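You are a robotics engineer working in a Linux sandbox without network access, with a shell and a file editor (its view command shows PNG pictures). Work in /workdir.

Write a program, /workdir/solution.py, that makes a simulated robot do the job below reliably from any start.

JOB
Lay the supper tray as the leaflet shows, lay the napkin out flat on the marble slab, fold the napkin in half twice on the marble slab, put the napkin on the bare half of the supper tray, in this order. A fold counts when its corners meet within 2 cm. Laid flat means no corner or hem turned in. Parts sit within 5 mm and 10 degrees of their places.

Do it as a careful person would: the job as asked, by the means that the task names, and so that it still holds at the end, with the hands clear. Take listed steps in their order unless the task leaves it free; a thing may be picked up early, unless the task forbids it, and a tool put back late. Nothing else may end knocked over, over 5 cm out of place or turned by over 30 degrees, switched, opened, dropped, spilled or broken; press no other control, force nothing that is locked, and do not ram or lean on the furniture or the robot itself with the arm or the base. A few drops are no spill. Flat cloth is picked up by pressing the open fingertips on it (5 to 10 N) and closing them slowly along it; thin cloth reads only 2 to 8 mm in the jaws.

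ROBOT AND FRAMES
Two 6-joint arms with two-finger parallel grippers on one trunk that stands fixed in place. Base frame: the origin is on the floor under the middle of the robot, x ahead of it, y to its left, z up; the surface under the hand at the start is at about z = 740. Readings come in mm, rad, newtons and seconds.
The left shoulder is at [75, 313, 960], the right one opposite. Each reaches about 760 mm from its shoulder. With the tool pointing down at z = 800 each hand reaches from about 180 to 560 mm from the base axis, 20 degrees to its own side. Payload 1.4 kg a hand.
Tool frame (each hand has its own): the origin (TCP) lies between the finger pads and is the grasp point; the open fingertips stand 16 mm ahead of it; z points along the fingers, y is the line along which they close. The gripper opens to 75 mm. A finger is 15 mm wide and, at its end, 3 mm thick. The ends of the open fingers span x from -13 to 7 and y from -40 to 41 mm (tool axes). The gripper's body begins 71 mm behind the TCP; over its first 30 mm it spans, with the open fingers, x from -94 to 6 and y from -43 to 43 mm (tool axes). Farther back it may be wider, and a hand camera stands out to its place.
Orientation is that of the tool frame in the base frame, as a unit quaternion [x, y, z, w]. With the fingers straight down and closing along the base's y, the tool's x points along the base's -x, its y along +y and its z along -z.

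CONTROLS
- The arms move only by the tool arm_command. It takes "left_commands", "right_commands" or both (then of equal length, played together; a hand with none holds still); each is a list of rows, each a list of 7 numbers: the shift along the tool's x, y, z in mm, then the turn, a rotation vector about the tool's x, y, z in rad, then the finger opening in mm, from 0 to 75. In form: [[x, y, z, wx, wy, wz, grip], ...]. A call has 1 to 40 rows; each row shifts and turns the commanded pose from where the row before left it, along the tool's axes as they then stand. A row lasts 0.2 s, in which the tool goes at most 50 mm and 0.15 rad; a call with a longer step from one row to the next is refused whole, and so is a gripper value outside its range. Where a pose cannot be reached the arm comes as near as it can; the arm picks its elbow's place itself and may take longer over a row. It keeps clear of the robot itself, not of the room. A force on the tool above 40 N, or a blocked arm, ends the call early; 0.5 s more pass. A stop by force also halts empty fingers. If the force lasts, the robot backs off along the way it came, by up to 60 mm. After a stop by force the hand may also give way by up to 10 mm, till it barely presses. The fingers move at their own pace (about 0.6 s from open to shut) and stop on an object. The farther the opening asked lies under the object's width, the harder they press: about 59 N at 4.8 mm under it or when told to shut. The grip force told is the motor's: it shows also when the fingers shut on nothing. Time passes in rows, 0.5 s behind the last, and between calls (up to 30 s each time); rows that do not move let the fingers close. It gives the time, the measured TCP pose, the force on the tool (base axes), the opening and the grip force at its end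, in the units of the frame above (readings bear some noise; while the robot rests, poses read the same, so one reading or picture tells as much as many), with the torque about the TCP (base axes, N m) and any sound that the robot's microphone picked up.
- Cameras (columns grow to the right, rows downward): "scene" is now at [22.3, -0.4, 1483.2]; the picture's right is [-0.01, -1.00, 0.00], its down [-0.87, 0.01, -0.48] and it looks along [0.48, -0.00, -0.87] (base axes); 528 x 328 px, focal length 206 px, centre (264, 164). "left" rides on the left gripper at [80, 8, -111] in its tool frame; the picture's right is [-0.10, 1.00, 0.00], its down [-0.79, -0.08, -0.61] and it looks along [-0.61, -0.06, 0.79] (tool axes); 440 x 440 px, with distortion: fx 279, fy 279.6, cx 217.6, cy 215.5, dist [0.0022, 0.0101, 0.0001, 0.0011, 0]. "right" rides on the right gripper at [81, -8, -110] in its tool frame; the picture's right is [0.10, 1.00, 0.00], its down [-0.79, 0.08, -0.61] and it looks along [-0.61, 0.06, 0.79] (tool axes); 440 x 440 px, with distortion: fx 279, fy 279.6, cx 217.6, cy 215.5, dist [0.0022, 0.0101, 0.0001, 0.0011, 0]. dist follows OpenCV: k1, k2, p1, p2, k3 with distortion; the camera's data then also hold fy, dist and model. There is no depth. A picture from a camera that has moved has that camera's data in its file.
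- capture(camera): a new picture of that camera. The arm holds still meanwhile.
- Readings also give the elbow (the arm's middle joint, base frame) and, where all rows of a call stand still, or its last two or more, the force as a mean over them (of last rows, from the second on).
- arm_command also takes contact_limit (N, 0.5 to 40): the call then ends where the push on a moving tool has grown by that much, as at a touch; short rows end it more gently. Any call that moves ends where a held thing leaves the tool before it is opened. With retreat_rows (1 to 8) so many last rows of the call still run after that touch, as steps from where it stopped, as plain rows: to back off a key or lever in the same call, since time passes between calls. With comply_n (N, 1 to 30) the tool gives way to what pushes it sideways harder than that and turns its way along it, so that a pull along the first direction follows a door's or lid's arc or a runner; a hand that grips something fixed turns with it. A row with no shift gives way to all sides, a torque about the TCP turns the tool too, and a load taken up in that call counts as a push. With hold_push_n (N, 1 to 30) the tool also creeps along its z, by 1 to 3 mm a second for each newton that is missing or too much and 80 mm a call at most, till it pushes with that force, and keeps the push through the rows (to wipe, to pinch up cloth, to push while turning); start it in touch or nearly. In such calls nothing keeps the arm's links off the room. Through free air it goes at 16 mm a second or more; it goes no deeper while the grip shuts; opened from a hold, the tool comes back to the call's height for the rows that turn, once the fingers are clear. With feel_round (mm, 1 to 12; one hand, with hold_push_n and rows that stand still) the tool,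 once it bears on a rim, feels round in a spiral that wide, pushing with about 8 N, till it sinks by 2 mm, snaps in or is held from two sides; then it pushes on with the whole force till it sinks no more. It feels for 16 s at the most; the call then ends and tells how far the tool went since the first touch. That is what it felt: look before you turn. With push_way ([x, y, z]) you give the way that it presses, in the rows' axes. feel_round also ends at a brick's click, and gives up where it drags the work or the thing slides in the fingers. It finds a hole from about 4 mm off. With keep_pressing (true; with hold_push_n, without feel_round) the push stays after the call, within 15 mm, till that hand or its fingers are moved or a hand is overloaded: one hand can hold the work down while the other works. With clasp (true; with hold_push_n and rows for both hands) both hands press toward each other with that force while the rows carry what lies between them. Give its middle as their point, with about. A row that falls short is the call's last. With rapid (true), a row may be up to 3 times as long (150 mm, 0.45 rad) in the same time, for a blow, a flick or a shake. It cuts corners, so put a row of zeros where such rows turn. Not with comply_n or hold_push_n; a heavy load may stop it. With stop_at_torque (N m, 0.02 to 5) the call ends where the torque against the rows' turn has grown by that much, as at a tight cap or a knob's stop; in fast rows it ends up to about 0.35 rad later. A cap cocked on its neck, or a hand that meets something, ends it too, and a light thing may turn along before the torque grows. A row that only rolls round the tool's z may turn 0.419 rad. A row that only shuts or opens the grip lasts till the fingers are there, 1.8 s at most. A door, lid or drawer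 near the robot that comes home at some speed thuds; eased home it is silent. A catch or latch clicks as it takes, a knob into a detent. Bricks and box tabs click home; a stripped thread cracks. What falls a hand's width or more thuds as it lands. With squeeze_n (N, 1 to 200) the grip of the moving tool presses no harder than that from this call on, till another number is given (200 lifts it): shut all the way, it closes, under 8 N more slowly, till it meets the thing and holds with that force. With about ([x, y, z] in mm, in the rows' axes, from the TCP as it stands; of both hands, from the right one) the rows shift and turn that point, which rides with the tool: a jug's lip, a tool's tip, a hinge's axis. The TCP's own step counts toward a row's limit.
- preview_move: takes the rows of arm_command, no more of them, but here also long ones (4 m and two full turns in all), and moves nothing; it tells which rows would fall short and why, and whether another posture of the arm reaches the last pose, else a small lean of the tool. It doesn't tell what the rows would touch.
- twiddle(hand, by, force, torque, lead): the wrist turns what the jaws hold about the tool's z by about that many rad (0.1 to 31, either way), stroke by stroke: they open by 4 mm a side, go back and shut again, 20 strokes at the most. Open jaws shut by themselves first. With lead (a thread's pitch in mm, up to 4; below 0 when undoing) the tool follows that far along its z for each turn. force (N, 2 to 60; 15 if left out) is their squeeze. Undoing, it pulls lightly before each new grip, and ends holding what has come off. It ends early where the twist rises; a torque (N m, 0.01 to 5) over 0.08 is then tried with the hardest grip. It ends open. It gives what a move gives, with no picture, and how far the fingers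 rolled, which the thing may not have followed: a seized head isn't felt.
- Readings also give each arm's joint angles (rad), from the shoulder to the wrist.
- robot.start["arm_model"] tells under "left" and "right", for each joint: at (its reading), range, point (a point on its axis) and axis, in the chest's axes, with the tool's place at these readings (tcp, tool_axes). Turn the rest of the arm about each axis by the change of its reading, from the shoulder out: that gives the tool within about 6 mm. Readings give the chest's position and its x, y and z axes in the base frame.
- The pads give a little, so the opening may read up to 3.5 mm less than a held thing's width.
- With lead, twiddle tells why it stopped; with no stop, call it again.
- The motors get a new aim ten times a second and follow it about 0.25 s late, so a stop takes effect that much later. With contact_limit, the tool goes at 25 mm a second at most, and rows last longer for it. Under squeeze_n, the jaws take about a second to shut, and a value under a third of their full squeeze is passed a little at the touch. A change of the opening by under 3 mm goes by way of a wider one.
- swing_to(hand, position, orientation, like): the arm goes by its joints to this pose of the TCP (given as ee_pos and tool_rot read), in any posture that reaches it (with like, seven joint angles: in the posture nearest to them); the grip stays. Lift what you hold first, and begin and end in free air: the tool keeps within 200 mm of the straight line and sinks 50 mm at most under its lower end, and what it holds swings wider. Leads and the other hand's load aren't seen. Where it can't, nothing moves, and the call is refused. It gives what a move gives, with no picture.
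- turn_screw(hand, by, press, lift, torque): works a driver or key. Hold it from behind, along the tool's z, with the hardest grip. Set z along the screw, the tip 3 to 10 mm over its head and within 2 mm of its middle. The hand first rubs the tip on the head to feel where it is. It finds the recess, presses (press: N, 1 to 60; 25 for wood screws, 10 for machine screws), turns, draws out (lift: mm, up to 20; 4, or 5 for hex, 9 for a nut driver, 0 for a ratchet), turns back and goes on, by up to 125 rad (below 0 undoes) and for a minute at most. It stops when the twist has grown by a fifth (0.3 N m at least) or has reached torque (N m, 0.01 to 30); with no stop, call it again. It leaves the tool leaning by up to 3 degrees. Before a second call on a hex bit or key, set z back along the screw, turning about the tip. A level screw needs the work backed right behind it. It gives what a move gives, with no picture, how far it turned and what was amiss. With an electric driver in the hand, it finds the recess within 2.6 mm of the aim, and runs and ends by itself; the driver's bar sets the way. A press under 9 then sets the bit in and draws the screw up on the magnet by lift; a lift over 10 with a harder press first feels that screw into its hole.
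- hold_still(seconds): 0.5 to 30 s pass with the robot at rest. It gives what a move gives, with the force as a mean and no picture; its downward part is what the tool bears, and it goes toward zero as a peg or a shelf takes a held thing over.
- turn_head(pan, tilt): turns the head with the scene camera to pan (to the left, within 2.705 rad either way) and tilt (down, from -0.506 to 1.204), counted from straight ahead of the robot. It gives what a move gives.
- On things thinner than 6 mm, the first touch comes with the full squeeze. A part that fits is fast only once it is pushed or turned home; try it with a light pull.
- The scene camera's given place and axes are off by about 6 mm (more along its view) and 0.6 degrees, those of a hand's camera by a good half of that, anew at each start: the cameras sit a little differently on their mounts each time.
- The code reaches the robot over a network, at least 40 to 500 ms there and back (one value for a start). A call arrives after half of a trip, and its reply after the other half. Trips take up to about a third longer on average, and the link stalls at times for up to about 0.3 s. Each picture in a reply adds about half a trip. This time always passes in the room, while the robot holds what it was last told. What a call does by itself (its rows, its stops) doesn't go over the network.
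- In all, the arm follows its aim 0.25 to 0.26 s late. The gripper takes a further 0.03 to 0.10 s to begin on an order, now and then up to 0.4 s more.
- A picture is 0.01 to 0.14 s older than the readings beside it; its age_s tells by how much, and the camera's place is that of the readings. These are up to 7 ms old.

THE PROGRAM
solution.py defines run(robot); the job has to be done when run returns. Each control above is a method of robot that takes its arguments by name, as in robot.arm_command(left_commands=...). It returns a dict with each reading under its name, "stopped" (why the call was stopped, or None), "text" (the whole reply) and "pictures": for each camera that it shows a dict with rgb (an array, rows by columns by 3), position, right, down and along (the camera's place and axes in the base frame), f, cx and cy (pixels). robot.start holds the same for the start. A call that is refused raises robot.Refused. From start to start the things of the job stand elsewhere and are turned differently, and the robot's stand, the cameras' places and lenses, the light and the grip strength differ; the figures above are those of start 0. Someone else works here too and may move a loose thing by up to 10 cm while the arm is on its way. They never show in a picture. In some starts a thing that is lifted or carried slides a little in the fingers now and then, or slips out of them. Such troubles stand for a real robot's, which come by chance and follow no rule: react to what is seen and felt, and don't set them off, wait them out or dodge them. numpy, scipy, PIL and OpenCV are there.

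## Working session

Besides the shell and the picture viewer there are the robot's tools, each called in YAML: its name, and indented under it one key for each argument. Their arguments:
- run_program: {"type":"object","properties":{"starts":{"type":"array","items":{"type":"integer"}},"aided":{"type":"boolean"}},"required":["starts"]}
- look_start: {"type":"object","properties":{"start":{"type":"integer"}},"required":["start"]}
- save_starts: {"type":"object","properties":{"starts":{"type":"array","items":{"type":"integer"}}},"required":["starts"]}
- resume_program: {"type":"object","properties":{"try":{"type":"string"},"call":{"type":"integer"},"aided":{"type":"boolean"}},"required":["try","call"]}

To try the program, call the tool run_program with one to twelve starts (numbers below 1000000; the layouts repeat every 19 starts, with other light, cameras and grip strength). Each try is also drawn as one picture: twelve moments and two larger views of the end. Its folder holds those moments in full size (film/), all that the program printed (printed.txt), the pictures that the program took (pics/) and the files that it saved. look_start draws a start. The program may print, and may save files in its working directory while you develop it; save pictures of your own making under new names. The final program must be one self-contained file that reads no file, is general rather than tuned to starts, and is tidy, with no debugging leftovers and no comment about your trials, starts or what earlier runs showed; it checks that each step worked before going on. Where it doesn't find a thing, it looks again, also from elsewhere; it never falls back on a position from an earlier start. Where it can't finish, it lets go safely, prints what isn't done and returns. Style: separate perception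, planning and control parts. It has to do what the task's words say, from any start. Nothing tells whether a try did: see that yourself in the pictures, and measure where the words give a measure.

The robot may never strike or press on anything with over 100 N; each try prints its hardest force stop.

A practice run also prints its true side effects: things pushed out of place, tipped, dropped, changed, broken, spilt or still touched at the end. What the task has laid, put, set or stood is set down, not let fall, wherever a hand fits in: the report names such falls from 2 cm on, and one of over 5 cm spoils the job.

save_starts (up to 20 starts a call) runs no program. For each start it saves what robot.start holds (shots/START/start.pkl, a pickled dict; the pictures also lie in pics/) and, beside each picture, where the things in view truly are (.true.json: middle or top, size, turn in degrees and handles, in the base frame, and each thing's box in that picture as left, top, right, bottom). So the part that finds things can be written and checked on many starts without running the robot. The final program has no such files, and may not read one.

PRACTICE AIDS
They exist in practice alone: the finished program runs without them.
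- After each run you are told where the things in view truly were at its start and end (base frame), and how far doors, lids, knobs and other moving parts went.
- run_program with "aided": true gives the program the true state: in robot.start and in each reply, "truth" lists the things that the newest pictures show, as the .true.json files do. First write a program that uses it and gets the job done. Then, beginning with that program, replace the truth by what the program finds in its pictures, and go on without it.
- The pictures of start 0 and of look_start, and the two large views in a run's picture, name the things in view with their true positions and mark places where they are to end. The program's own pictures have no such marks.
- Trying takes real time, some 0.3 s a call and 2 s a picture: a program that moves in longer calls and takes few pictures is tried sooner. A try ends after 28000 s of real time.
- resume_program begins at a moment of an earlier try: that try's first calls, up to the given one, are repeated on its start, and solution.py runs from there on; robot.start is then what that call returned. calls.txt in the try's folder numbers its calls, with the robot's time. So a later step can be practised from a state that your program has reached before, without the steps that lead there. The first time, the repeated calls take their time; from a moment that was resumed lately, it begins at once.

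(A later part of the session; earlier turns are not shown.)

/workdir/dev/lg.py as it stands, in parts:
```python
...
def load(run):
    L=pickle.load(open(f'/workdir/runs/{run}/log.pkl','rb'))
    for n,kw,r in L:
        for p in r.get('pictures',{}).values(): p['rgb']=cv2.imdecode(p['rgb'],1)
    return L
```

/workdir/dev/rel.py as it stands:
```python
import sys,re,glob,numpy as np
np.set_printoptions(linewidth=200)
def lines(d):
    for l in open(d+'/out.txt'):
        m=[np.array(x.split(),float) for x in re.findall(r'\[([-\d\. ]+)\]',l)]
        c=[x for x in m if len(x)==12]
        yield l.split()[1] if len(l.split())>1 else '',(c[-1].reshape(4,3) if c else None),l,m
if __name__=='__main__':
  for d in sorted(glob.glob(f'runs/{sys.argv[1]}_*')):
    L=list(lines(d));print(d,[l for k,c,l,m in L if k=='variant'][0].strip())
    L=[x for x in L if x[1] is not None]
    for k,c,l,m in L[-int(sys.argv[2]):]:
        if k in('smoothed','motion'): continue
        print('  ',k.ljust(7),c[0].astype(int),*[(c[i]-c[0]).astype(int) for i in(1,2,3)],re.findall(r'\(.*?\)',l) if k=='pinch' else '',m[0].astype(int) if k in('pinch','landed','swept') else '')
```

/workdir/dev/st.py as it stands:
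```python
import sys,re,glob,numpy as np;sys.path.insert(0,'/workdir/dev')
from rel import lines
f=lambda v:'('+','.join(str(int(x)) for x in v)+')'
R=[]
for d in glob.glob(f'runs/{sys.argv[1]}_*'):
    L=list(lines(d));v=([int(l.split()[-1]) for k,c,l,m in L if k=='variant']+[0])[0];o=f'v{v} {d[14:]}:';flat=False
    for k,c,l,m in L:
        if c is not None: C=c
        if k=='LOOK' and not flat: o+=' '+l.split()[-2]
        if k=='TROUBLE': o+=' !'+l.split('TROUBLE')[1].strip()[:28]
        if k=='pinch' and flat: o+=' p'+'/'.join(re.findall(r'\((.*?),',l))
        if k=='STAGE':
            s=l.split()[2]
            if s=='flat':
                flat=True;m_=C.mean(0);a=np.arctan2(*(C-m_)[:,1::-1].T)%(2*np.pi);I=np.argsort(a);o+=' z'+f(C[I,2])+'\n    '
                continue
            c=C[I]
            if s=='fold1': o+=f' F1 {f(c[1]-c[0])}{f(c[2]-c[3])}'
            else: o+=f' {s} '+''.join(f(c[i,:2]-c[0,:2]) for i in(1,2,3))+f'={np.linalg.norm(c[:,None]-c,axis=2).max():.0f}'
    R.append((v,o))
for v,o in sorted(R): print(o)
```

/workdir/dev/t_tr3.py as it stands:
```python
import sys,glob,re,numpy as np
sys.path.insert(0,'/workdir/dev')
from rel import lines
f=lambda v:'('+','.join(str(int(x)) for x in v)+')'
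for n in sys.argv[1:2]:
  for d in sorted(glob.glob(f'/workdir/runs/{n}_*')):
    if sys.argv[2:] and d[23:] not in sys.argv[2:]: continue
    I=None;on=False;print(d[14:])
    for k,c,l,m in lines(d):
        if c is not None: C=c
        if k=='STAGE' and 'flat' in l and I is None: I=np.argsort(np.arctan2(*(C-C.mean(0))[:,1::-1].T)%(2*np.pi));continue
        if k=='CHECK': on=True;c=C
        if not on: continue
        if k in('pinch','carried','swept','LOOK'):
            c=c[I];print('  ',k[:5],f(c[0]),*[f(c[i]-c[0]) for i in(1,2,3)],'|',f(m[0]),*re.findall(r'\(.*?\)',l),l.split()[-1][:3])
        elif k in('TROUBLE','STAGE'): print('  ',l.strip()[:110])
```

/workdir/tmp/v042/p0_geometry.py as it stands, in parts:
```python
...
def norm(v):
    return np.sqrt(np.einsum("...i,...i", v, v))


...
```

```bash
cd /workdir; cat > dev/t_p3.py <<'E'
import sys,glob,re,numpy as np
sys.path.insert(0,'/workdir/dev')
from rel import lines
for n in sys.argv[1:]:
  for d in sorted(glob.glob(f'/workdir/runs/{n}_*')):
    I=None;f1=False;o=[]
    for k,c,l,m in lines(d):
        if c is not None: C=c
        if k=='STAGE' and 'flat' in l and I is None: I=np.argsort(np.arctan2(*(C-C.mean(0))[:,1::-1].T)%(2*np.pi));continue
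        if I is None: continue
        c=C[I]
        if k=='STAGE' and 'fold1' in l: f1=True
        if k=='STAGE' and 'fold2' in l: break
        if k=='LOOK': last=c
        if k=='pinch' and f1:
            p=re.findall(r'\((.*?)\)',l)
            if len(p)>1: continue
            t=np.array(re.findall(r'\] \[(.*?)\]',l)[0].split(),float)
            y=(last[0]-last[3])[:2];y/=np.linalg.norm(y);x=np.array([y[1],-y[0]]);M=np.array([[*x,0],[*y,0]])
            o.append(f"op {p[0]} CD {(M@(last[2]-last[3])).round()} D-tip {(M@(last[3]-t)).round()} Amoved {(M@(c[0]-last[0])).round()}")
    if len(o)>1 or n=='049': print(d[14:],*o,sep=' | ')
E
python3 dev/t_p3.py 040 041 042 043 044 047 049; grep -h "even\|TROUBLE stroke a" runs/049_start{401,406,408,416,409}/out.txt | cut -c1-150 | head -5;  python3 dev/t_m.py 049; python3 dev/t_tr3.py 049
```

```text
043_start154 | op 1.4, 3, 0 CD [17. 29.] D-tip [  8. -33.] Amoved [0. 0.] | op 1.7, -28, 0 CD [-168.   27.] D-tip [  24. -260.] Amoved [-14. -27.] | op 2.2, -12, 0 CD [-189.  -28.] D-tip [  22. -258.] Amoved [-13. -23.] | op 1.7, -65, 0 CD [197.  62.] D-tip [  -7. -215.] Amoved [ 23. -18.]
043_start160 | op 1.6, -9, 0 CD [17. 33.] D-tip [ 21. -27.] Amoved [ 1. -4.] | op 2.5, -7, 0 CD [-17. -17.] D-tip [ 71. -28.] Amoved [ 0. -5.]
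043_start179 | op 1.9, -13, 0 CD [-2. 20.] D-tip [ 19. -26.] Amoved [ 4. -6.] | op 2.2, 52, 0 CD [  5. 275.] D-tip [ -10. -261.] Amoved [ 20. -12.]
044_start216 | op 9.8, -9, 0 CD [3. 4.] D-tip [ 59. -24.] Amoved [ 1. -7.] | op 2.2, -11, 0 CD [6. 3.] D-tip [ 47. -30.] Amoved [ 0. -6.]
044_start235 | op 7.0, 0, 0 CD [9. 2.] D-tip [ 60. -22.] Amoved [-0. -5.] | op 3.8, 0, 0 CD [14. -1.] D-tip [ 47. -23.] Amoved [ 1. -7.]
047_start288 | op 1.4, 59, -4 CD [-3. -3.] D-tip [ 70. -22.] Amoved [-2.  0.] | op 2.2, 55, -4 CD [ 3. -6.] D-tip [ 43. -22.] Amoved [-1. -2.]
047_start292 | op 6.4, 0, 0 CD [15.  9.] D-tip [ 55. -26.] Amoved [-1. -7.] | op 2.4, -3, 0 CD [17.  4.] D-tip [ 37. -31.] Amoved [  1. -10.]
047_start312 | op 8.6, -9, 0 CD [28. 18.] D-tip [ 60. -33.] Amoved [-1. -5.] | op 2.3, -6, 0 CD [31. 16.] D-tip [ 47. -30.] Amoved [-0. -8.]
049_start401 | op 2.8, 0, 0 CD [7. 3.] D-tip [ 58. -31.] Amoved [-1.  0.]
049_start402 | op 2.5, 35, -5 CD [ 5. -3.] D-tip [ 58. -23.] Amoved [-4. -4.]
049_start403 | op 2.9, -2, 0 CD [45. 13.] D-tip [ 22. -27.] Amoved [  3. -11.]
049_start406 | op 2.6, 0, 0 CD [17. 11.] D-tip [ 60. -30.] Amoved [-1. -5.]
049_start407 | op 6.7, -5, 0 CD [42. -2.] D-tip [ 32. -25.] Amoved [ 2. -7.] | op 4.1, -5, 0 CD [43. -5.] D-tip [ 29. -25.] Amoved [  1. -11.]
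049_start408 | op 2.4, 7, 0 CD [3. 1.] D-tip [ 59. -22.] Amoved [-2. -6.]
049_start409 | op 2.3, -1, 0 CD [ 3. -3.] D-tip [ 69. -27.] Amoved [ -5. -13.]
049_start410 | op 2.1, -2, 0 CD [ 2. -2.] D-tip [ 63. -21.] Amoved [  1. -11.]
049_start412 | op 2.8, 4, 0 CD [10. -0.] D-tip [ 60. -25.] Amoved [-2. -3.]
049_start413 | op 6.4, 0, 0 CD [26. 17.] D-tip [ 52. -25.] Amoved [ 0. -5.] | op 3.2, -1, 0 CD [24.  8.] D-tip [ 39. -34.] Amoved [ 0. -5.]
049_start416 | op 2.1, -5, 0 CD [2. 2.] D-tip [ 64. -25.] Amoved [ -0. -10.]
450 even 11 [ 0. -1.] [444 478   1 438 486   1 449 484   1 450 472   2] 0.27 756.0
455 TROUBLE stroke a hand was stopped
463 STAGE even
400 even 16 [-1. -0.] [440 413   1 444 421   1 446 419   1 428 423   6] 0.25 778.0
405 TROUBLE stroke a hand was stopped
        op  uC  uD  vA  vB dmax dmean trk| C-t D-t| dx  dy|iron dx dy| yA  yC  yD slide max
049403   29  67  22  34  31 -33 -12   2|  54  14|   0 -14|   2   5|  48  50  32   8  32
049410   21  65  63  56  52  -8 -10  -1|  59  50|  -3  -9|   0  -8|  38  35  21 -10  16
049416   21  66  64  56  55 -10  -9   0|  49  53|  -5 -15|  -3  -4|  36  33   9 -10  36
049401   28  65  58  56  50 -10  -9   2|  60  57|   6  -7|   8  -6|  27  33  16   3  20
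049412   28  70  60  58  61  -9  -6  -1|  70  58|   4  -2|  10   2|  31  32  30  -2  14
049409   23  72  69  67  64  -6  -5   1|  65  65|  -0 -26|   5 -13|  37   6  15 -13  23
049402   25  63  58  60  52  -4  -5  -1|  66  53|   4  -5|   8   0|  30  33  26  -3  16
049407   41  71  29  39  55 -16  -3  -2|  62  29|  -4   4|  -6  -2|  34  60  21 -11  45
049406   26  77  60  64  68  -9  -2  -2|  67  47|  -9  -5|  -4   6|  28  34  19  -5  18
049408   24  62  59  56  64   2  -0   2|  49  47| -12   2|  -8   8|  42  56  26  -5  27
049413   32  63  39  56  54  -7   4   0|  59  44|  -3  -4|   1  -0|  23  26  24  -4  13
[26. 67. 54. 56. 55. -9. -5.  0. 61. 48. -1. -8.  2. -1. 34. 34. 23. -3. 20.]
[ 3.  5. 14.  9. 10.  9.  5.  1.  6. 14.  6.  8.  5.  7.  8. 13.  6.  6.  6.]
049_start401
   pinch (439,494,1) (-6,8,0) (6,7,0) (10,-16,0) | (338,371,12) (2.0, -38, 0) 767
   carri (423,471,1) (-6,7,0) (5,7,0) (11,-16,0) | (338,351,39) 789
   carri (354,259,1) (-7,6,0) (4,8,0) (13,-14,0) | (290,131,47) 797
   carri (330,142,21) (-7,4,-1) (3,6,-1) (15,-12,1) | (289,10,47) 798
   carri (333,92,9) (-5,6,0) (5,5,0) (12,-17,0) | (241,-39,22) 773
   swept (334,92,9) (-6,7,0) (5,5,0) (11,-20,0) | (219,-61,22) 768
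   LOOK (334,92,9) (-6,7,0) (5,5,0) (11,-19,0) | (141,155,157,147) 768
   484 STAGE tray [-12.    7.7  -5.6] [141.7 155.6 157.2 147. ]
049_start402
   pinch (453,471,1) (-7,7,0) (9,5,7) (0,2,9) | (344,362,10) (2.5, -44, 0) 766
   carri (446,450,1) (-7,5,0) (10,4,7) (0,1,9) | (346,341,39) 794
   carri (427,225,1) (-8,5,0) (9,5,6) (0,2,8) | (342,128,65) 820
   carri (414,109,23) (-8,3,4) (7,7,6) (-1,4,6) | (342,7,65) 820
   carri (419,58,9) (-7,7,0) (9,0,8) (0,0,10) | (294,-42,22) 777
   swept (419,59,9) (-6,7,0) (9,0,8) (1,-1,10) | (272,-63,21) 767
   LOOK (419,59,9) (-6,7,0) (9,0,8) (1,-1,10) | (192,141,211,152) 767
   403 STAGE tray [ 18.5 -26.3  -7.6] [192.4 141.2 211.8 152.4]
049_start403
   pinch (435,448,1) (0,13,0) (18,13,6) (-9,2,9) | (370,306,14) (2.6, -29, 0) 778
   carri (424,427,1) (0,13,0) (18,14,6) (-9,0,8) | (367,288,41) 804
   carri (380,182,1) (1,13,0) (19,13,6) (-7,-2,6) | (299,65,50) 809
   carri (355,81,22) (-6,13,-3) (14,17,9) (-7,-9,6) | (301,-56,52) 810
   carri (332,35,9) (-1,16,0) (17,15,6) (-7,-5,3) | (251,-103,24) 784
   swept (330,31,9) (-1,15,0) (15,13,7) (-9,-7,3) | (231,-126,27) 780
   LOOK (330,31,9) (-1,15,0) (16,13,7) (-9,-7,3) | (138,171,178,137) 779
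   426 STAGE tray [-3.2 14.  -7.1] [138.8 171.2 178.9 138. ]
049_start406
   pinch (466,415,1) (2,4,0) (-8,4,1) (-22,8,6) | (347,301,11) (2.4, -44, 0) 775
   carri (450,396,1) (2,4,0) (-8,4,1) (-23,6,6) | (349,280,40) 795
   carri (386,177,1) (1,5,0) (-8,3,1) (-24,5,6) | (293,76,63) 823
   450 TROUBLE the napkin can't be carried there [None, None]
   swept (386,196,1) (-33,74,2) (-19,103,-1) (4,75,0) | (263,351,15) 778
   LOOK (386,196,1) (-33,74,2) (-19,103,-1) (4,75,0) | (162,151,145,93) 778
   461 STAGE tray [ 41.  340.6  -3.9] [163.  151.6 145.2  93.3]
   pinch (387,190,1) (-30,80,3) (-14,107,-1) (7,79,0) | (276,281,10) (1.7, -64, 0) 773
   carri (394,192,1) (-38,76,1) (-22,105,-1) (0,77,0) | (277,262,38) 794
   carri (402,65,1) (-65,58,1) (-64,95,-1) (-28,86,0) | (293,73,64) 819
   carri (382,-13,18) (-36,73,3) (-16,123,-17) (-9,91,-17) | (294,-47,66) 821
   carri (368,-84,9) (-35,91,4) (-2,191,-8) (8,159,0) | (243,-96,21) 786
   swept (368,-84,9) (-35,91,3) (-2,191,-8) (8,158,0) | (221,-115,18) 786
   LOOK (368,-84,9) (-35,91,3) (-2,191,-8) (8,158,0) | (127,232,176,245) 786
   479 STAGE tray [17.8 27.7 -3.9] [127.7 232.2 176.8 245.5]
049_start407
   pinch (414,321,2) (15,2,-2) (16,27,19) (-10,-14,13) | (338,197,11) (2.2, -33, 0) 794
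   carri (404,295,1) (18,6,0) (14,30,10) (-9,-14,12) | (338,178,39) 795
   carri (358,24,1) (19,5,0) (15,29,5) (-9,-11,12) | (291,-69,64) 824
   433 TROUBLE the napkin can't be carried there [None, None]
   swept (370,74,7) (1,43,-2) (-44,65,-5) (41,101,-6) | (263,240,12) 787
   LOOK (370,74,7) (1,43,-2) (-44,65,-5) (41,101,-6) | (111,135,151,192) 787
   447 STAGE tray [ 68.7 387.9  -5.3] [112.  135.5 151.3 192.3]
   pinch (381,107,25) (-11,10,-20) (-56,32,-23) (30,68,-24) | (353,112,11) (1.9, -6, 0) 784
   carri (371,72,53) (0,44,-49) (-43,65,-46) (40,103,-52) | (352,94,40) 801
   carri (312,-96,80) (89,174,-79) (52,143,-70) (70,224,-70) | (293,-73,66) 828
   carri (310,-208,88) (74,194,-87) (44,158,-81) (53,233,-79) | (292,-190,67) 832
   carri (260,-254,38) (113,199,-37) (88,174,-30) (100,225,-23) | (243,-236,18) 782
   swept (232,-279,13) (138,218,-12) (114,195,-4) (125,245,3) | (223,-262,23) 780
   LOOK (234,-278,16) (136,217,-15) (112,194,-7) (123,244,0) | (267,158,144,197) 780
   472 STAGE tray [-19.2  74.5  -5.3] [267.2 158.6 144.1 197.4]
   472 TROUBLE the napkin can't be reached there [None, None]
   LOOK (234,-278,16) (136,217,-15) (112,194,-7) (123,244,0) | (280,162,148,192) 780
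   476 STAGE tray [-21.8  68.3  -5.3] [280.1 162.6 148.9 192.2]
   476 TROUBLE the napkin can't be reached there [None, None]
   LOOK (234,-278,16) (136,217,-15) (112,194,-7) (123,244,0) | (283,147,126,216) 780
   480 STAGE tray [-16.8  81.8  -5.3] [283.5 147.1 126.7 216.6]
049_start408
   pinch (405,478,1) (7,0,0) (-9,11,14) (28,-51,0) | (333,338,12) (2.4, -26, 0) 773
   carri (409,441,1) (8,0,0) (-8,13,10) (24,-53,0) | (333,319,40) 795
   carri (453,189,1) (7,1,0) (-10,11,10) (32,-48,0) | (397,65,48) 804
   carri (507,26,11) (4,-4,-3) (0,13,15) (3,-40,2) | (396,-51,40) 816
   508 TROUBLE the napkin can't be carried there [None, None]
   LOOK (506,19,14) (3,-3,-3) (-3,14,18) (3,-30,2) | (187,187,146,117) 779
   535 STAGE tray [49.3 18.6 -7.2] [187.5 187.3 146.9 117.4]
   535 TROUBLE the napkin can't be reached there [None, None]
   LOOK (506,19,14) (3,-3,-3) (-3,14,18) (3,-30,2) | (180,172,152,131) 779
   539 STAGE tray [50.8  6.6 -7.2] [180.6 172.4 153.  131.4]
   539 TROUBLE the napkin can't be reached there [None, None]
   LOOK (506,19,14) (3,-3,-3) (-3,14,18) (3,-30,2) | (194,185,147,119) 779
   545 STAGE tray [51.5 17.4 -7.2] [194.  185.1 147.5 119.6]
   545 TROUBLE the napkin can't be reached there [None, None]
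   LOOK (506,19,14) (3,-3,-3) (-3,14,18) (3,-30,2) | (182,176,151,130) 779
   549 STAGE tray [51.3  6.1 -7.2] [183.  176.9 151.5 130.8]
049_start409
   pinch (436,382,1) (-5,-2,2) (0,0,3) (8,-13,2) | (334,257,12) (2.7, -39, 0) 775
   carri (427,356,1) (-5,-2,2) (-1,0,3) (9,-13,3) | (334,239,40) 795
   carri (393,122,1) (-6,-2,2) (-1,0,3) (9,-17,3) | (287,31,45) 814
   395 TROUBLE the napkin can't be carried there [None, None]
   LOOK (393,121,1) (-5,-1,2) (2,2,2) (12,-15,3) | (152,106,148,96) 785
   423 STAGE tray [ 44.5 163.2  -5. ] [153.  106.5 148.6  96.8]
   423 TROUBLE the napkin can't be reached there [None, None]
   LOOK (393,121,1) (-5,-1,2) (2,2,2) (12,-15,3) | (151,106,148,93) 785
   427 STAGE tray [ 44.2 163.5  -5. ] [151.9 106.4 148.9  93.1]
   427 TROUBLE the napkin can't be reached there [None, None]
   LOOK (393,121,1) (-5,-1,2) (2,2,2) (12,-15,3) | (150,105,150,94) 785
   431 STAGE tray [ 45.  163.2  -5. ] [150.9 105.7 150.3  94.4]
   431 TROUBLE the napkin can't be reached there [None, None]
   LOOK (393,121,1) (-5,-1,2) (2,2,2) (12,-15,3) | (152,104,147,93) 785
   435 STAGE tray [ 44.2 164.2  -5. ] [152.5 104.8 147.6  93.4]
049_start410
   pinch (475,371,2) (1,-3,5) (2,-5,5) (-5,-13,4) | (361,254,11) (2.2, -45, 0) 765
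   carri (460,355,2) (1,-3,5) (2,-5,6) (-4,-14,4) | (361,234,39) 791
   carri (452,57,2) (1,-3,5) (2,-5,6) (-4,-14,4) | (342,-27,61) 823
   carri (447,-53,21) (-2,-3,7) (1,-4,9) (2,-25,4) | (344,-149,62) 815
   carri (411,-93,11) (0,-1,6) (2,-2,7) (6,-25,3) | (295,-202,24) 785
   swept (410,-95,11) (-1,-1,7) (1,-2,8) (5,-25,4) | (273,-221,19) 772
   408 TROUBLE the napkin slipped, or a hand was stopped [None, None]
   LOOK (410,-95,11) (-1,-1,7) (1,-2,8) (5,-25,4) | (225,75,192,180) 770
   433 STAGE tray [ 34.1 -20.5  -5.4] [225.5  75.9 192.5 180.1]
   433 TROUBLE the napkin can't be reached there [None, None]
   LOOK (410,-95,11) (-1,-1,7) (1,-2,8) (5,-25,4) | (165,127,154,188) 770
   437 STAGE tray [ -9.6 -34.   -5.4] [165.4 127.8 154.6 188.6]
   437 TROUBLE the napkin can't be reached there [None, None]
   LOOK (410,-95,11) (-1,-1,7) (1,-2,8) (5,-25,4) | (135,173,157,146) 770
   441 STAGE tray [  1.4 -30.   -5.4] [135.8 173.8 157.6 146.8]
049_start412
   pinch (443,410,1) (2,5,0) (12,5,0) (6,6,2) | (347,290,15) (2.5, -41, 0) 782
   carri (440,379,1) (2,4,0) (13,4,0) (7,5,2) | (347,271,43) 799
   carri (404,112,1) (3,4,0) (13,2,0) (8,4,2) | (289,28,46) 813
   carri (397,-13,19) (3,4,1) (15,1,7) (9,2,7) | (292,-95,49) 821
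   carri (381,-62,9) (3,4,0) (14,0,12) (9,2,12) | (245,-148,25) 784
   swept (381,-63,9) (2,4,0) (13,-2,12) (9,0,13) | (223,-167,27) 768
   LOOK (381,-63,9) (2,4,0) (13,-2,12) (9,0,13) | (117,207,254,148) 768
   431 STAGE tray [ 28.5 -22.   -6.1] [118.  207.2 254.8 148.1]
049_start413
   pinch (469,412,1) (-2,10,0) (6,5,11) (-5,3,8) | (355,309,11) (2.3, -41, 0) 766
   carri (463,389,1) (-3,10,0) (5,5,11) (-5,3,8) | (356,289,40) 792
   carri (364,188,1) (-6,9,0) (3,6,10) (-7,1,8) | (294,77,63) 814
   457 TROUBLE the napkin can't be carried there [None, None]
   swept (435,231,1) (3,18,10) (0,40,-1) (-18,47,-1) | (264,352,19) 780
   LOOK (435,231,1) (3,18,10) (0,40,-1) (-18,47,-1) | (152,139,150,134) 780
   471 STAGE tray [ 67.6 334.5  -6.5] [152.4 139.  150.3 134.1]
   pinch (427,216,1) (2,23,13) (4,55,0) (-15,59,-1) | (313,229,14) (2.0, -36, 0) 779
   carri (419,192,1) (10,36,3) (7,79,0) (-10,79,-1) | (314,207,40) 796
   carri (388,67,15) (-1,35,-10) (11,148,-14) (-7,144,-15) | (295,71,67) 822
   carri (390,-64,18) (-53,105,-9) (-27,252,-17) (-37,242,-17) | (296,-49,68) 823
   carri (355,-135,9) (-12,116,-1) (39,270,0) (17,273,12) | (248,-97,22) 780
   swept (351,-136,9) (-8,117,0) (43,271,0) (21,274,11) | (226,-120,25) 777
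   LOOK (351,-136,9) (-8,117,0) (43,271,0) (21,274,11) | (129,331,223,172) 777
   496 STAGE tray [ 9.2 42.2 -6.5] [129.8 331.8 223.8 173. ]
   496 TROUBLE the napkin can't be reached there [None, None]
   LOOK (351,-136,9) (-8,117,0) (43,271,0) (21,274,11) | (135,333,215,184) 777
   500 STAGE tray [ 8.8 44.  -6.5] [135.3 334.  215.1 184.4]
   500 TROUBLE the napkin can't be reached there [None, None]
   LOOK (351,-136,9) (-8,117,0) (43,271,0) (21,274,11) | (137,332,212,186) 777
   504 STAGE tray [ 9.  43.2 -6.5] [137.6 332.7 212.8 186.4]
049_start416
   pinch (450,358,1) (-3,-1,1) (-4,11,8) (5,-17,0) | (331,242,11) (2.3, -40, 0) 770
   carri (441,333,1) (-3,-1,1) (-5,12,7) (6,-19,0) | (333,222,39) 795
   carri (452,62,1) (-3,-1,1) (-5,11,9) (14,-43,0) | (345,-28,45) 815
   carri (444,-43,21) (-3,0,0) (-4,10,7) (20,-40,6) | (346,-150,48) 815
   carri (419,-93,9) (-2,0,1) (-4,10,7) (12,-46,0) | (297,-197,21) 789
   swept (420,-92,9) (-3,0,1) (-4,10,7) (12,-47,0) | (274,-220,22) 779
   LOOK (420,-92,9) (-3,0,1) (-4,10,7) (12,-47,0) | (145,140,147,157) 779
   447 STAGE tray [ 7.5 -4.  -5.9] [145.5 140.3 147.1 157.5]
```

```bash
cd /workdir; cat > /tmp/q.py <<'E'
import sys,glob;sys.path.insert(0,'/workdir/dev')
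import pickle,numpy as np
from rel import lines
for s in(401,403,406,408,409,416):
    L=[l for l in pickle.load(open(f'runs/049_start{s}/log.pkl','rb')) if not l[0].startswith('note')]
    I=None
    for k,c,l,m in lines(f'runs/049_start{s}'):
        if c is not None: C=c
        if k=='STAGE' and 'flat' in l and I is None: I=np.argsort(np.arctan2(*(C-C.mean(0))[:,1::-1].T)%(2*np.pi))
        if k=='even':
            n=int(l.split()[0]);print(s,l[:26]);last=None
            for j in range(n,n+9):
                t=[t for t in L[j][2].get('truth',[]) if t['name']=='napkin']
                if not t or 'left_ee_pos' not in L[j][2]: continue
                c=np.array(t[0]['own_corners'])[I];r=L[j][2]
                if last is None or np.abs(c-last).max()>1.5: print('    ',j,c[0].round().astype(int),*(c[1:]-c[0]).round().astype(int),r['left_opening'],(np.array(r['left_ee_pos'])-c[0]).round(),bool(r['stopped']))
                last=c
E
python3 /tmp/q.py
```

```text
401 450 even 11 [ 0. -1.] [444
     451 [444 478 741] [-6  8  0] [5 6 0] [ 6 -6  1] 22.0 [-21.  -5.  83.] False
     455 [443 481 740] [-6  8  1] [6 7 6] [ 1 -8  3] 6.0 [-19. -10.  19.] True
     456 [439 495 740] [-5  8  1] [6 6 7] [ 11 -36   2] 44.4 [-16. -25.  20.] False
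     458 [439 496 741] [-6  7  0] [6 6 0] [ 11 -31   0] 44.8 [-15. -25.  73.] False
403 389 even 10 [-1. -0.] [431
     390 [431 451 741] [ 0 14  0] [18 16  1] [-9  5  9] 22.0 [ 10. -17.  85.] False
     394 [435 452 740] [ 1 14  1] [20 17  4] [-8  7  4] 6.4 [  4. -16.  18.] False
     395 [435 452 741] [ 0 14  0] [19 16  4] [-8  5  8] 11.6 [ -6. -22.  72.] False
406 400 even 16 [-1. -0.] [440
     401 [440 413 741] [4 8 0] [6 6 0] [-12  10   5] 28.1 [-15. -12.  85.] False
     405 [440 414 740] [4 6 1] [7 9 2] [-12  11   3] 11.1 [-12. -12.  20.] True
     406 [440 415 741] [3 6 0] [5 8 0] [-30   9   2] 45.6 [-13. -13.  19.] False
     408 [440 415 741] [3 6 0] [5 8 0] [-25  10   3] 45.6 [-10. -13.  74.] False
406 413 even 19 [-1. -0.] [440
     414 [440 415 741] [3 6 0] [5 8 0] [-25  10   3] 29.9 [-12. -20.  85.] False
     416 [440 415 740] [2 6 2] [ 4 10  3] [-12  10   4] 8.2 [-12. -15.  19.] True
     417 [455 414 740] [3 6 2] [ 4 11  3] [-12  10   3] 44.5 [-30. -16.  20.] False
     419 [455 414 741] [3 6 0] [4 9 0] [-12  10   4] 44.7 [-26. -15.  72.] False
406 424 even 14 [-1.  0.] [455
     425 [455 414 741] [3 6 0] [4 9 0] [-12  10   4] 26.0 [-10. -19.  86.] False
     429 [456 415 740] [2 5 2] [-15   8   2] [-13   8  14] 5.6 [-15. -16.  19.] True
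     430 [467 414 740] [2 5 2] [-15   5   2] [-31  12   7] 45.2 [-28. -16.  20.] False
     432 [467 414 741] [2 6 1] [-9  6  1] [-26  12   4] 45.4 [-24. -13.  74.] False
408 457 even 14 [ 0. -1.] [425
     458 [425 447 741] [ 9 -5  0] [-9 15  1] [ 0 -6  2] 25.8 [-24. -15.  79.] False
     462 [424 449 740] [ 8 -4  1] [-10  14   4] [-3 -2  1] 5.1 [-20. -18.  19.] True
     463 [418 461 740] [10 -4  1] [-8 15  3] [ 14 -33   2] 44.9 [-14. -31.  20.] False
408 470 even 32 [ 0. -1.] [418
     471 [418 461 741] [ 9 -3  0] [-8 15  1] [ 16 -35   0] 29.9 [-28. -30.  83.] False
     475 [416 465 741] [ 9 -3  0] [-11  13   6] [ 12 -28   3] 6.1 [-23. -32.  18.] True
     476 [410 477 740] [10 -4  1] [-6  3 15] [ 25 -62   1] 44.5 [-18. -45.  20.] False
     478 [410 477 741] [10 -3  2] [-7  9 15] [ 23 -57   0] 44.5 [-17. -44.  74.] False
408 483 even 31 [ 0. -1.] [410
     484 [410 477 741] [10 -3  2] [-7  9 15] [ 23 -57   0] 29.9 [-15. -29.  83.] False
     488 [409 478 740] [ 8 -1  1] [-7 -5 13] [ 23 -41   1] 5.4 [-17. -27.  19.] True
     489 [406 482 740] [8 0 2] [-17   3  20] [ 25 -57   1] 44.9 [-14. -34.  20.] False
     491 [406 482 741] [7 0 0] [-19   9  22] [ 28 -56   0] 45.2 [-12. -30.  74.] False
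409 352 even 21 [ 0. -1.] [444
     353 [444 368 741] [-4 -2  2] [-1 -7 12] [  8 -22   0] 30.0 [-34. -26.  82.] False
     357 [443 369 741] [-5 -2  1] [ -6 -14   2] [  3 -13  10] 5.1 [-33. -21.  17.] False
     358 [442 370 741] [-4 -1  2] [-4  2  4] [  7 -13   2] 10.9 [-31. -35.  72.] False
409 362 even 10 [ 0. -1.] [442
     363 [442 370 741] [-4 -1  2] [-4  2  4] [  7 -13   2] 21.8 [-23. -16.  82.] False
     367 [442 372 741] [-4 -1  1] [-3  3  3] [  5 -14  15] 6.2 [-24. -18.  17.] False
     368 [441 376 741] [-4 -2  2] [-2  3  2] [  7 -11   4] 11.3 [-23. -32.  72.] False
409 372 even 15 [ 0. -1.] [441
     373 [441 376 741] [-4 -2  2] [-2  3  2] [  7 -11   4] 26.9 [-21. -13.  82.] False
     377 [440 380 740] [-4 -2  1] [-2  1  3] [  5 -11  12] 5.9 [-20. -17.  18.] False
     378 [440 381 741] [-5 -1  1] [-2  0  1] [ 5 -6  7] 10.9 [-19. -26.  72.] False
416 396 even 26 [ 0. -1.] [450
     397 [450 344 741] [-1  1  0] [-3 12 10] [  0 -18   6] 30.0 [-24. -13.  83.] False
     399 [450 345 741] [-2  1  4] [-2  9 12] [ -2 -12   4] 6.2 [-24. -15.  18.] True
     400 [449 351 741] [-1  1  1] [-1 14  2] [  2 -37   1] 44.7 [-24. -22.  19.] False
     402 [448 351 741] [0 1 0] [-1 13  6] [  3 -38   1] 44.9 [-22. -22.  74.] False
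416 407 even 28 [ 0. -1.] [448
     408 [448 351 741] [0 1 0] [-1 13  6] [  3 -38   1] 30.0 [-20. -26.  85.] False
     412 [449 353 741] [-2 -1  2] [1 5 6] [ -1 -23   1] 5.9 [-22. -21.  18.] False
     413 [448 356 741] [-2 -1  1] [-2 13  6] [  1 -22   1] 10.8 [-19. -38.  73.] False
416 417 even 33 [ 0. -1.] [448
     418 [448 356 741] [-2 -1  1] [-2 13  6] [  1 -22   1] 30.0 [-27. -20.  80.] False
     420 [448 356 741] [-2 -2  1] [ 5 -5  7] [  1 -18   2] 6.2 [-26. -19.  18.] False
     421 [448 358 741] [-3 -1  1] [-3 11  8] [  3 -17   0] 11.2 [-25. -32.  73.] False
```

```bash
cd /workdir; for n in 028 029; do python3 dev/st.py $n 2>&1 | grep -o "^v[0-9]* [0-9_a-z]*\|\(fold2\|ironed\).*" | paste - - | cut -c1-200; done; grep -n -A22 "def move_to_tray" runs/029_*/solution.py | head -26 | cut -d- -f3- ; grep -h "V=dict\|V = dict" runs/029_*/solution.py | head -1
```

```text
v0 7	v1 2
v2 17	v3 10
v4 13	v5 14
v6 29	v7 3
v8 8	v9 21
v10 36	v11 32
v0 29	fold2 (-3,10)(0,9)(-11,4)=17 ironed (-6,13)(-3,11)(-8,9)=22 p2.5 tray (-14,6)(-9,2)(-12,-10)=18 end (-14,0)(-11,0)(-17,0)=21
v1 14	fold2 (3,-8)(-5,-6)(-11,-5)=25 ironed (4,-7)(-4,5)(-2,3)=16 p4.1 tray (5,-15)(2,-19)(1,-27)=28 end (-1,7)(-4,6)(-8,5)=26
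v2 32	fold2 (-3,0)(-2,5)(4,-10)=17 ironed (-1,-1)(0,4)(11,-11)=19 p2.1 tray (-1,-1)(-2,4)(13,-12)=22 end (-1,0)(-2,-5)(4,3)=16
v3 17	v4 21
fold2 (-2,3)(19,12)(-6,4)=34 ironed (5,3)(20,10)(2,15)=26 p5.8 tray (6,2)(15,0)(-6,-11)=25 end (7,0)(0,1)(-15,-1)=25	v5 36
fold2 (-9,7)(2,15)(4,12)=15 ironed (-9,7)(3,16)(6,14)=17 p7.3 tray (-8,2)(1,12)(5,-5)=17 !stroke a hand was stopped end (-9,2)(3,11)(8,-2)=17	v6 3
fold2 (-69,-19)(-31,1)(18,-4)=88 ironed (-70,-15)(-31,7)(24,-4)=95 p2.0 tray (-68,-30)(-35,2)(22,1)=95 !stroke the napkin slipped, o end (-70,-28)(-38,1)(22,0)=96	v7 10
v8 8	fold2 (-4,-4)(2,9)(10,-9)=20 ironed (-4,-4)(8,7)(17,-11)=22 p10.5 tray (-3,-6)(7,1)(14,-18)=23 end (-6,-1)(8,-4)(6,11)=19
v9 13	fold2 (-15,2)(-5,2)(-6,1)=21 ironed (-12,1)(0,7)(6,3)=18 p3.4 tray (-11,-2)(0,0)(4,-14)=19 end (-11,0)(1,2)(3,-2)=21
v10 7	fold2 (5,9)(12,-19)(-20,-24)=44 ironed (4,9)(11,-20)(-21,-25)=44 p2.5 tray (3,6)(14,-24)(-17,-37)=49 end (3,6)(12,-24)(-16,-29)=41
v11 2	fold2 (-9,8)(1,6)(-12,3)=14 ironed (-7,8)(5,2)(5,-2)=16 p2.9 tray (-10,4)(2,-1)(-1,-8)=15 end (-10,1)(1,0)(-2,-1)=13
runs/029_start10/solution.py:1272:    def move_to_tray(self, opening, diagonal):
        hands, arms, frame = self.hands, [self.hands.left], self.napkin.frame()
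        point, inward = self.napkin.hem_point(0, 1, norm(frame[1] - frame[0]) / 2)
        ahead, reach = way(-np.pi / 2), NAPKIN_SIDE / 4
        if diagonal:
            point, inward, ahead, reach = frame[0], unit(frame[2] - frame[0]), way(-0.75 * np.pi), 1.41 * reach
        wish = point + (opening / 2 - 11) * inward, inward, (self.table.bare, heading(-ahead))
        (start,), (held,) = hands.pinch(arms, hands.plan_touches(arms, [wish], pinch_track(opening, opening / 2, 2)), 10)
        held = about(UP, wrap(heading(-ahead) - heading(inward))) @ held
        goal = at_height(self.table.bare + (reach - opening + 28) * ahead, TABLE_Z)
        hands.solids.pop("tray")
        path = [start + [0, -20, 40], goal - 55 * ahead + [0, 140, 46], goal - 55 * ahead + 46 * UP, goal + 20 * UP]
        hands.carry(arms, [[(point, held)] for point in path], 12)
        hands.let_go(arms, ahead, 22, 27)

SURVEY={'right':[(45,300,985,0,0,75),(30,400,930,60,0,75),(60,380,985,-20,15,0),(75,380,960,-70,0,75),(55,330,930,20,-8,0),(15,280,985,40,0,75),(0,260,985,0,0,75)],
 'left':[(70,250,985,0,0,0),(60,400,985,-10,12,0),(45,400,950,-75,0,75),(30,250,985,0,0,0),(15,380,985,0,15,0),(-5,400,930,70,0,75),(-25,250,985,0,0,0),(-45,400,950,50,0,75),(-25,340,890,0,-15,75),(10,330,990,-60,0,75)]}
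def P(*a):
    print(DEV.calls(),*a,file=open('out.txt','a'))
def survey(H):
    cal=Calibration([a.model for a in H.both])
    H.travel(H.left,H.polar(H.left,*SURVEY['left'][0][:5]),0)
    for a in H.both[::-1]:

runs/029_start13/solution.py:1272:    def move_to_tray(self, opening, diagonal):
        hands, arms, frame = self.hands, [self.hands.left], self.napkin.frame()
```

```bash
cd /workdir; for n in 040 041 042 043 044 047; do python3 dev/st.py $n 2>&1 | grep -o "[a-z0-9]* ([^ ]* p[0-9.]* tray [^ ]*" | cut -d' ' -f2- ; done | awk -F'=' '{split($2,a," "); if (a[1]<32) print}'
```

```text
(1,9)(0,11)(-13,14)=23 p3.0 tray (0,7)(0,7)(-10,8)=16
(-10,-1)(-7,4)(-6,2)=11 p7.1 tray (-10,1)(-9,-2)(-9,-16)=19
(-9,9)(-21,9)(-23,1)=23 p1.9 tray (-9,10)(-20,11)(-19,-1)=23
(-9,11)(-6,13)(-9,-7)=21 p2.3 tray (-9,10)(-7,10)(-5,-8)=19
(-2,3)(-2,6)(1,3)=6 p8.3 tray (-2,1)(-2,2)(2,-10)=13
(-3,4)(6,4)(-3,2)=11 p2.5 tray (-3,1)(6,0)(-1,-12)=14
(-15,8)(-3,8)(8,-3)=25 p2.4 tray (-14,6)(1,4)(8,-6)=25
(0,-3)(-5,25)(6,9)=29 p2.0 tray (0,-3)(-11,17)(4,5)=28
(-1,16)(8,6)(-9,1)=19 p1.9 tray (-9,8)(6,3)(-9,-7)=21
(-1,4)(1,-9)(-14,6)=21 p2.5 tray (0,4)(2,-8)(-7,4)=15
(-2,19)(10,1)(-19,9)=30 p2.5 tray (-7,16)(7,-3)(-24,-1)=31
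(7,-1)(5,7)(4,-2)=13 p2.9 tray (5,-1)(5,3)(6,-6)=15
(7,-3)(18,4)(8,3)=19 p2.7 tray (6,-2)(18,2)(10,-1)=19
(-14,12)(-18,15)(-20,12)=24 p2.4 tray (-17,8)(-22,10)(-21,3)=24
(-3,10)(0,8)(0,5)=10 p2.2 tray (-4,8)(0,5)(1,2)=9
(2,1)(-1,5)(-5,1)=8 p2.0 tray (0,2)(-4,3)(-7,-6)=11
(-10,4)(1,1)(-18,-19)=28 p3.5 tray (-9,2)(3,2)(-6,-13)=18
(0,6)(1,2)(-7,2)=11 p2.1 tray (-3,5)(-1,0)(-4,-16)=22
(-5,8)(-7,13)(-12,6)=22 p2.8 tray (-4,6)(-4,9)(-9,3)=20
(3,-2)(1,-2)(-4,-3)=11 p1.8 tray (3,-1)(2,-4)(-1,-9)=11
(-11,3)(-19,14)(-9,-9)=25 p2.5 tray (-12,2)(-25,13)(-9,-14)=31
(-9,10)(2,9)(-3,3)=13 p2.2 tray (-9,6)(0,1)(-3,-2)=11
(3,3)(-4,9)(-2,4)=10 p2.0 tray (1,3)(-6,3)(-2,-5)=9
(-11,0)(-14,0)(12,-17)=31 p2.6 tray (-12,-5)(-23,-7)(7,-24)=35
(17,-4)(12,1)(7,-6)=20 p2.6 tray (16,-6)(14,-5)(11,-15)=20
(5,-4)(8,2)(11,-7)=13 p2.3 tray (6,-6)(9,-3)(15,-14)=21
(-2,0)(15,0)(3,14)=18 p2.4 tray (-2,1)(19,6)(8,33)=34
(3,1)(12,-11)(3,-7)=17 p2.3 tray (4,0)(12,-12)(5,-7)=20
(-12,-2)(-19,8)(-7,-7)=21 p3.1 tray (-12,-3)(-20,5)(-4,-17)=27
(5,-10)(-4,-7)(-7,-13)=26 p1.9 tray (3,-8)(-8,-7)(0,-35)=41
(5,-2)(-1,3)(-6,1)=12 p1.9 tray (5,-1)(-2,0)(-4,-13)=17
```

```bash
cd /workdir; cat > dev/t_f1.py <<'E'
import sys,glob,re,numpy as np
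sys.path.insert(0,'/workdir/dev')
from rel import lines
f=lambda v:''.join(f'{x:4.0f}' for x in v)
R=[]
for n in sys.argv[1:]:
  for d in sorted(glob.glob(f'/workdir/runs/{n}_*')):
    I=None;e={}
    for k,c,l,m in lines(d):
        if c is not None: C=c
        if k=='STAGE' and 'flat' in l and I is None: I=np.argsort(np.arctan2(*(C-C.mean(0))[:,1::-1].T)%(2*np.pi));e['flat']=C[I];continue
        if I is None: continue
        c=C[I]
        if k=='LOOK' and 'landed' not in e: e['flat']=c
        if k=='pinch': e['p']=[[float(v) for v in x.split(',')] for x in re.findall(r'\((.*?)\)',l)]
        if k in('pinch','watch','landed'): e[k]=c,[x for x in m if len(x)==6][0].reshape(2,3)
        if k in('opened','risen','smoothed'): e[k]=c
        if k=='STAGE' and 'fold1' in l: e['end']=c;break
    if 'end' not in e or 'landed' not in e: continue
    for h,(a,b) in enumerate(((1,0),(2,3))):
        s=np.array([1,1-2*h,1]);g=lambda k:(e[k][0][a]-e[k][1][h])*s
        R.append((h,(e['end'][a]-e['end'][b])[0],f"{d[14:17]}{d[23:]} {'LR'[h]} {f(np.array(e['p'][h])*[10,1,1])} z{e['flat'][a][2]:3.0f}|{f(((e['flat'][a]-e['pinch'][1][h])*s)[:2])}|{f(g('pinch'))}|{f(g('watch'))}|{f(g('landed'))}|{f([(e['landed'][1][h]-e['landed'][0][b])[0],e['landed'][1][h][2]])}|"+'|'.join(f(e[k][a]-e[k][b]) for k in('opened','risen','end') if k in e)))
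print('           op yaw tilt     |flat-tip| pinch      | watch2     | landed     |tip-far z| opened | risen | end')
for r in sorted(R): print(r[2])
E
python3 dev/t_f1.py 044 048 049
```

```text
           op yaw tilt     |flat-tip| pinch      | watch2     | landed     |tip-far z| opened | risen | end
044212 L   15  88   0 z 15| -11  20|   1   9  22|   1   8  21|   1   8  21| -26  15|  -4 -25  14| -76   1   1| -77   2   0
048368 L   17  94   0 z 14|  -4  15|   0   9  17|   1   9  16|   1   8  17| -28  17|  -6 -23  19| -75   1  10| -75   2   8
049403 L   17  93   0 z 15| -12  24|  -3  11  27|  -2  10  26|  -3   8  26| -20  20|  -2 -28  28| -72   0   6| -72   0   6
044236 L   17 -88   0 z 15|  -6  16|   2  13  18|   1  16  17|   1  15  17| -32  18| -10  13  -3| -10  13  -3| -14  11  -1
044216 L   15  86   0 z 15|  -7  16|   2  16  15|   2  15  15|   2  14  14| -31  18| -12  10  -3| -12  10  -3| -12   8  -2
044211 L   18  93   0 z 15|  -6  12|   5   8  16|   4   7  14|   4   6  14| -31  18|  -8   5   1|  -8   5   1| -10   5   1
044230 L   15  99   0 z 16|  -8  10|   1  10  17|   2   8  15|   3   7  15| -29  18|  -6  17   1|  -6  17   1|  -9  12   0
049402 L   18  92   0 z 13| -18  18|   0  15  16|   1  15  15|   1  12  15| -22  18|  -2  12  -1|  -2  12  -1|  -7   9   0
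044235 L   17  90   0 z 15|  -9  17|   2  16  18|   2  14  17|   1  14  17| -29  18|  -4  14  -1|  -4  13  -1|  -6  11   0
048344 L   15  96   0 z 17|  -6  11|   1   9  19|   2   7  16|   1   8  17| -26  17|  -1   9   1|  -1   9   1|  -5   7   0
048345 L   16  96   0 z 15| -12  16|  -1  16  15|  -1  14  14|   0  15  15| -24  16|  -4  11   4|  -4  11   4|  -5   8   2
048369 L   18 -88   0 z 15| -15  21|   1  19  18|   2  19  16|   3  18  15| -21  19|  -1  16  -1|  -1  16  -1|  -5  12   0
048388 L   18 -85   0 z 16|  -9  15|  -1  11  16|  -1  12  15|   0  12  15| -23  19|  -1   7   5|  -1   7   5|  -5   3   2
049401 L   16  96   0 z 13| -16   7|   3   9  17|   3   9  15|   4   6  15| -27  16|  -2   7   1|  -2   7   1|  -5   6   0
044254 L   19  93   0 z 17| -13  17|  -1  11  22|   0  11  20|   0   8  20| -29  18|  -3  13   0|  -3  13   0|  -4  13   0
049409 L   16  92  -5 z 13| -20  16|   1  10  14|   2   9  13|   2   8  14| -22  17|  -3   4   3|  -3   4   3|  -4   3   2
049410 L   19  87   0 z  2| -22  17|   0  11   1|   0  11   1|   0   9   1| -26  18| -11  -4  12| -11  -4  12|  -4  -3  12
044273 L   15  93   0 z 13| -20  11|   0  11  17|   0  10  15|  -1   9  15| -21  18|   0   5   1|   0   5   1|  -1   4   0
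048350 L   16 -87   0 z 12| -15   9|   2   7  17|   2   7  17|   1   6  16| -30  19|  -1   1   1|  -1   1   1|  -1   1   1
048387 L   16  95   0 z 16| -12  14|   0  11  18|  -1  10  15|  -1  10  16| -28  17|  -2   2   0|  -2   2   0|  -1   2   0
049413 L   17  97   0 z 16| -12  10|   2  10  17|   1   8  16|   1   8  16| -22  17|   2  12  -1|   2  12  -1|  -1  12   0
049416 L   16  93   0 z 12| -18  17|  -2  13  16|  -1  12  16|  -2  12  16| -19  17|   1   1   1|   1   1   1|  -1   0   1
048382 L   17  94   0 z 17|  -7  10|   4   7  16|   5   5  16|   4   6  15| -23  16|   1  10   0|   1  10   0|   1   9   0
044231 L   15  90   0 z 15| -15  17|   0  12  20|   0  10  18|   1  10  19| -27  18|   3   3   1|   3   3   1|   2   4   1
044274 L   16 -88   5 z 16| -15  20|   0   8  18|   2   8  17|   0   7  17| -30  18|  -1   2   0|  -1   2   0|   2   1   0
049406 L   17  94   0 z 14| -16  16|   0  17  16|   0  14  16|  -1  13  15| -19  16|   5   9   0|   5   9   0|   3   9   0
049412 L   16  94   0 z 13| -21  17|  -3  13  18|  -4  12  17|  -4  12  16| -14  18|   4   4   0|   4   4   0|   3   4   0
044217 L   16 -87   0 z 15| -13  12|   1   4  22|   1   4  21|   0   3  21| -26  18|   5   0  -1|   5   0  -1|   4  -2   0
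044255 L   19 -88   5 z 18| -19  10|   2   5  27|   2   4  26|   1   4  26| -26  18|   6  -4   0|   6  -4   0|   5  -5   0
048349 L   16  93   0 z 12| -18  14|   0   9  20|   0   9  20|   0   8  20| -28  22|   4   0   0|   4   0   0|   5   2   0
048364 L   16  91   0 z 13| -17  19|   2  14  17|   0  15  15|  -1  11  15| -20  15|   5   3   1|   5   3   1|   5   2   1
049407 L   19 -89   0 z 15| -16  15|   1  13  16|   1  12  10|   0  12  10| -34  15| -27  10  21| -40  14  15|   6  -8  35
049408 L   17 102   0 z 11| -27  14|  -5  14  20|  -5  14  20|  -4  12  20| -19  17|   7  -6   4|   7  -6   4|   9  -5   2
048363 L   18  96   0 z 13| -16  10|   3  11  16|   2   9  15|   2   7  15| -17  16|   7 -20  23|   1 -20  27|  16  -6  -2
048383 L   18  93   0 z 11| -22  16|   0  16  15|  -1  16  14|  -2  14  14|  -9  19|   9 -14  26|  10 -14  25|  22  -1   1
049407 R   19  87  15 z  1| -24  15|   3  16  10|   4  14  10|   4  16   9| -22  20| -16  12  25| -51  33 -11| -45  19  -9
048350 R   16  94  15 z  1|  -7  34|  -5  32  12|  -1  33  10|  -6  32  10| -27  17|  -3  -9   9|  -3  -9   9|  -4  -8   3
044255 R   16  94   9 z  1| -20  27| -11  22  27| -12  23  25| -13  22  25| -32  18|  -9   1  24|  -1  -3  10|  -3  -1   8
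044230 R   18  97  44 z  1| -11  33|   7  30  -1|   4  29   1|   3  29   4| -32  18| -11   7   6| -11   7   6|  -2  11  11
044231 R   18  91  34 z  1| -16  19|   2  17  -1|   4  19  -2|   2  20  -3| -22  15| -14  -2   2| -14  -2   2|  -2   1   3
048364 R   18  91  35 z  1| -19  24| -11  17  -1|  -9  19  -4| -11  19  -4| -27  16|  -1  -4  -1|  -1  -4  -1|  -2  -3   1
049410 R   16  88  10 z  5| -16  22|   2  32  13|  10  28   9|  -1  32  11| -28  16|  -3  -4   3|  -3  -4   3|   2  -2   4
049416 R   17  92  15 z  1| -20  21|  -8  10  11|  -2  11  11|   0  12  12| -28  18|  -7   4   8|  -7   4   8|   2   2   0
044254 R   17  91  34 z  1| -20  20|   0  23   1|   2  24  -2|   0  23   1| -31  15| -14   8   9| -14   8   9|   3   6   8
049408 R   17  86  39 z  5| -18  22|  -4  25  12|   6  24  10|   7  24  10| -26  18|   1   1   1|  -1  -4   0|   3   1   2
049409 R   16  91  20 z  1| -14  25|   1  12  13|   3  12  12|   2  14  11| -28  16|   6   2   3|   6   2   3|   3  -3   1
044216 R   18  94  29 z  5| -22  20|   3  23   1|   1  22   0|   1  23   0| -28  22|  -4   2   6|  -4   2   6|   4   3   3
048345 R   19  97  45 z  1| -20  29|  -7  22  -5|  -7  21  -5|  -7  24  -5| -30  13|  -5   5   9|  -5   5   9|   5   8   9
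049402 R   18  89  34 z  3| -20  25|   2  26   2|   4  26   0|   3  28   0| -28  17|  -8   0  13|  -8   0  13|   5  -3   9
044211 R   17  92  40 z  2| -11  31| -10  15   4|  -7  17   5| -10  17   3| -31  18| -33  -7  11|  -1   1  10|   7   6   1
044236 R   17  88  15 z  4| -11  25|   2  26  14|   3  26  12|   3  26  12| -27  19|   3   4   4|   3   4   4|   7   4   3
044274 R   18  89   5 z  1| -20  29|  -7  16  -7|  -3  15 -11|  -4  16 -11| -26  17|  -2   2  13|  -2   2  13|   7   2   9
048387 R   16  93  40 z  5| -18  25|  -3  15   9|  -2  16   7|  -5  14   8| -29  19|  -3   6   9|  -3   6   9|   7   4   5
049401 R   20  94  40 z  1| -15  41|  -4  29  -9|  -4  29  -9|  -6  30  -5| -29  18|   3   1   9|   3   1   9|   7   3   4
048344 R   18  96  45 z  1|  -9  31|  -9  20   5|  -5  21   4|  -9  19   3| -42  20| -11  12  18| -11  12  18|   8  11   0
044235 R   20  90  34 z 17| -15  25|   3  23   5|   4  22   4|   3  22   4| -25  21|   5   6  13|   5   3  12|   9   1   8
048369 R   18  89  15 z  6| -22  28|   9  27  14|   5  28  11|   8  27  13| -28  18|   3  -2  12|   9  -2   6|  10   4   1
049412 R   19  94  35 z  1| -17  29|   0  20  15|   0  19  15|   1  20  16| -19  19|   9   1  11|   9   1  11|  10   0   5
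044217 R   18  91  15 z  1| -14  32|  -8  20   7|   0  19  12|   2  21  12| -33  18| -33  12  16|  -6  13  18|  11   5   3
044273 R   18  91  39 z  2| -14  26|   2  16  15|   3  15  14|   3  15  14| -28  18|  -6   7  18|  -6   7  18|  11   3   4
048382 R   17  95  39 z  1| -13  34|  -4  31  -7|   5  33 -10|   0  34  -5| -39  19|  -2   4   0|  -2   4  -1|  11  12  -2
048388 R   18  91  15 z  5| -17  20|   2  21   8|   4  19   7|   3  20   7| -25  19|   8  11  10|   9  12   7|  13  11  -2
048349 R   21  91  35 z  9| -16  31|   4  28   5|   5  28   5|   6  30   5| -24  24|   5   0  16|   5   0  16|  14   1   9
048363 R   18  95  45 z  3| -11  39|   8  31   3|  18  26 -10|  17  28  -1| -44  16| -13  13   5| -12  14   4|  15   8  -1
049406 R   20  96  34 z  1| -20  24|   1  11   5|   3  10   4|   3  11   3| -39  15| -15  15  12|   4  15   5|  17  11   6
048383 R   16  94  40 z 14| -17  28| -12   9  -1|  -4  21   3|   1  21   3| -39  17| -15   2  -2| -11   3  -3|  23  18 -10
049413 R   20  96  40 z  1| -13  32|  -1  19   8|   0  20   7|  -4  17   8| -26  20|   5  14  16|   5  14  16|  27  16  -8
048368 R   17  94  40 z  3| -17  29|   5  32   8|  17  18   6|  13  13   9| -31  17|  -8  10  10|  -4  13  17|  30  25  -6
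049403 R   17  93  30 z  1| -21  19| -14   3   5|   0  14   1|   2  16  -4| -27  19|  -9  12   5| -12  12   6|  35  27  -7
044212 R   15  88  35 z 11| -16  28|   0  21   3|   7  18  -7|  11  14  -9| -15  21|  -1   0  -8|  -1   1  -7|  38  33  -7
```

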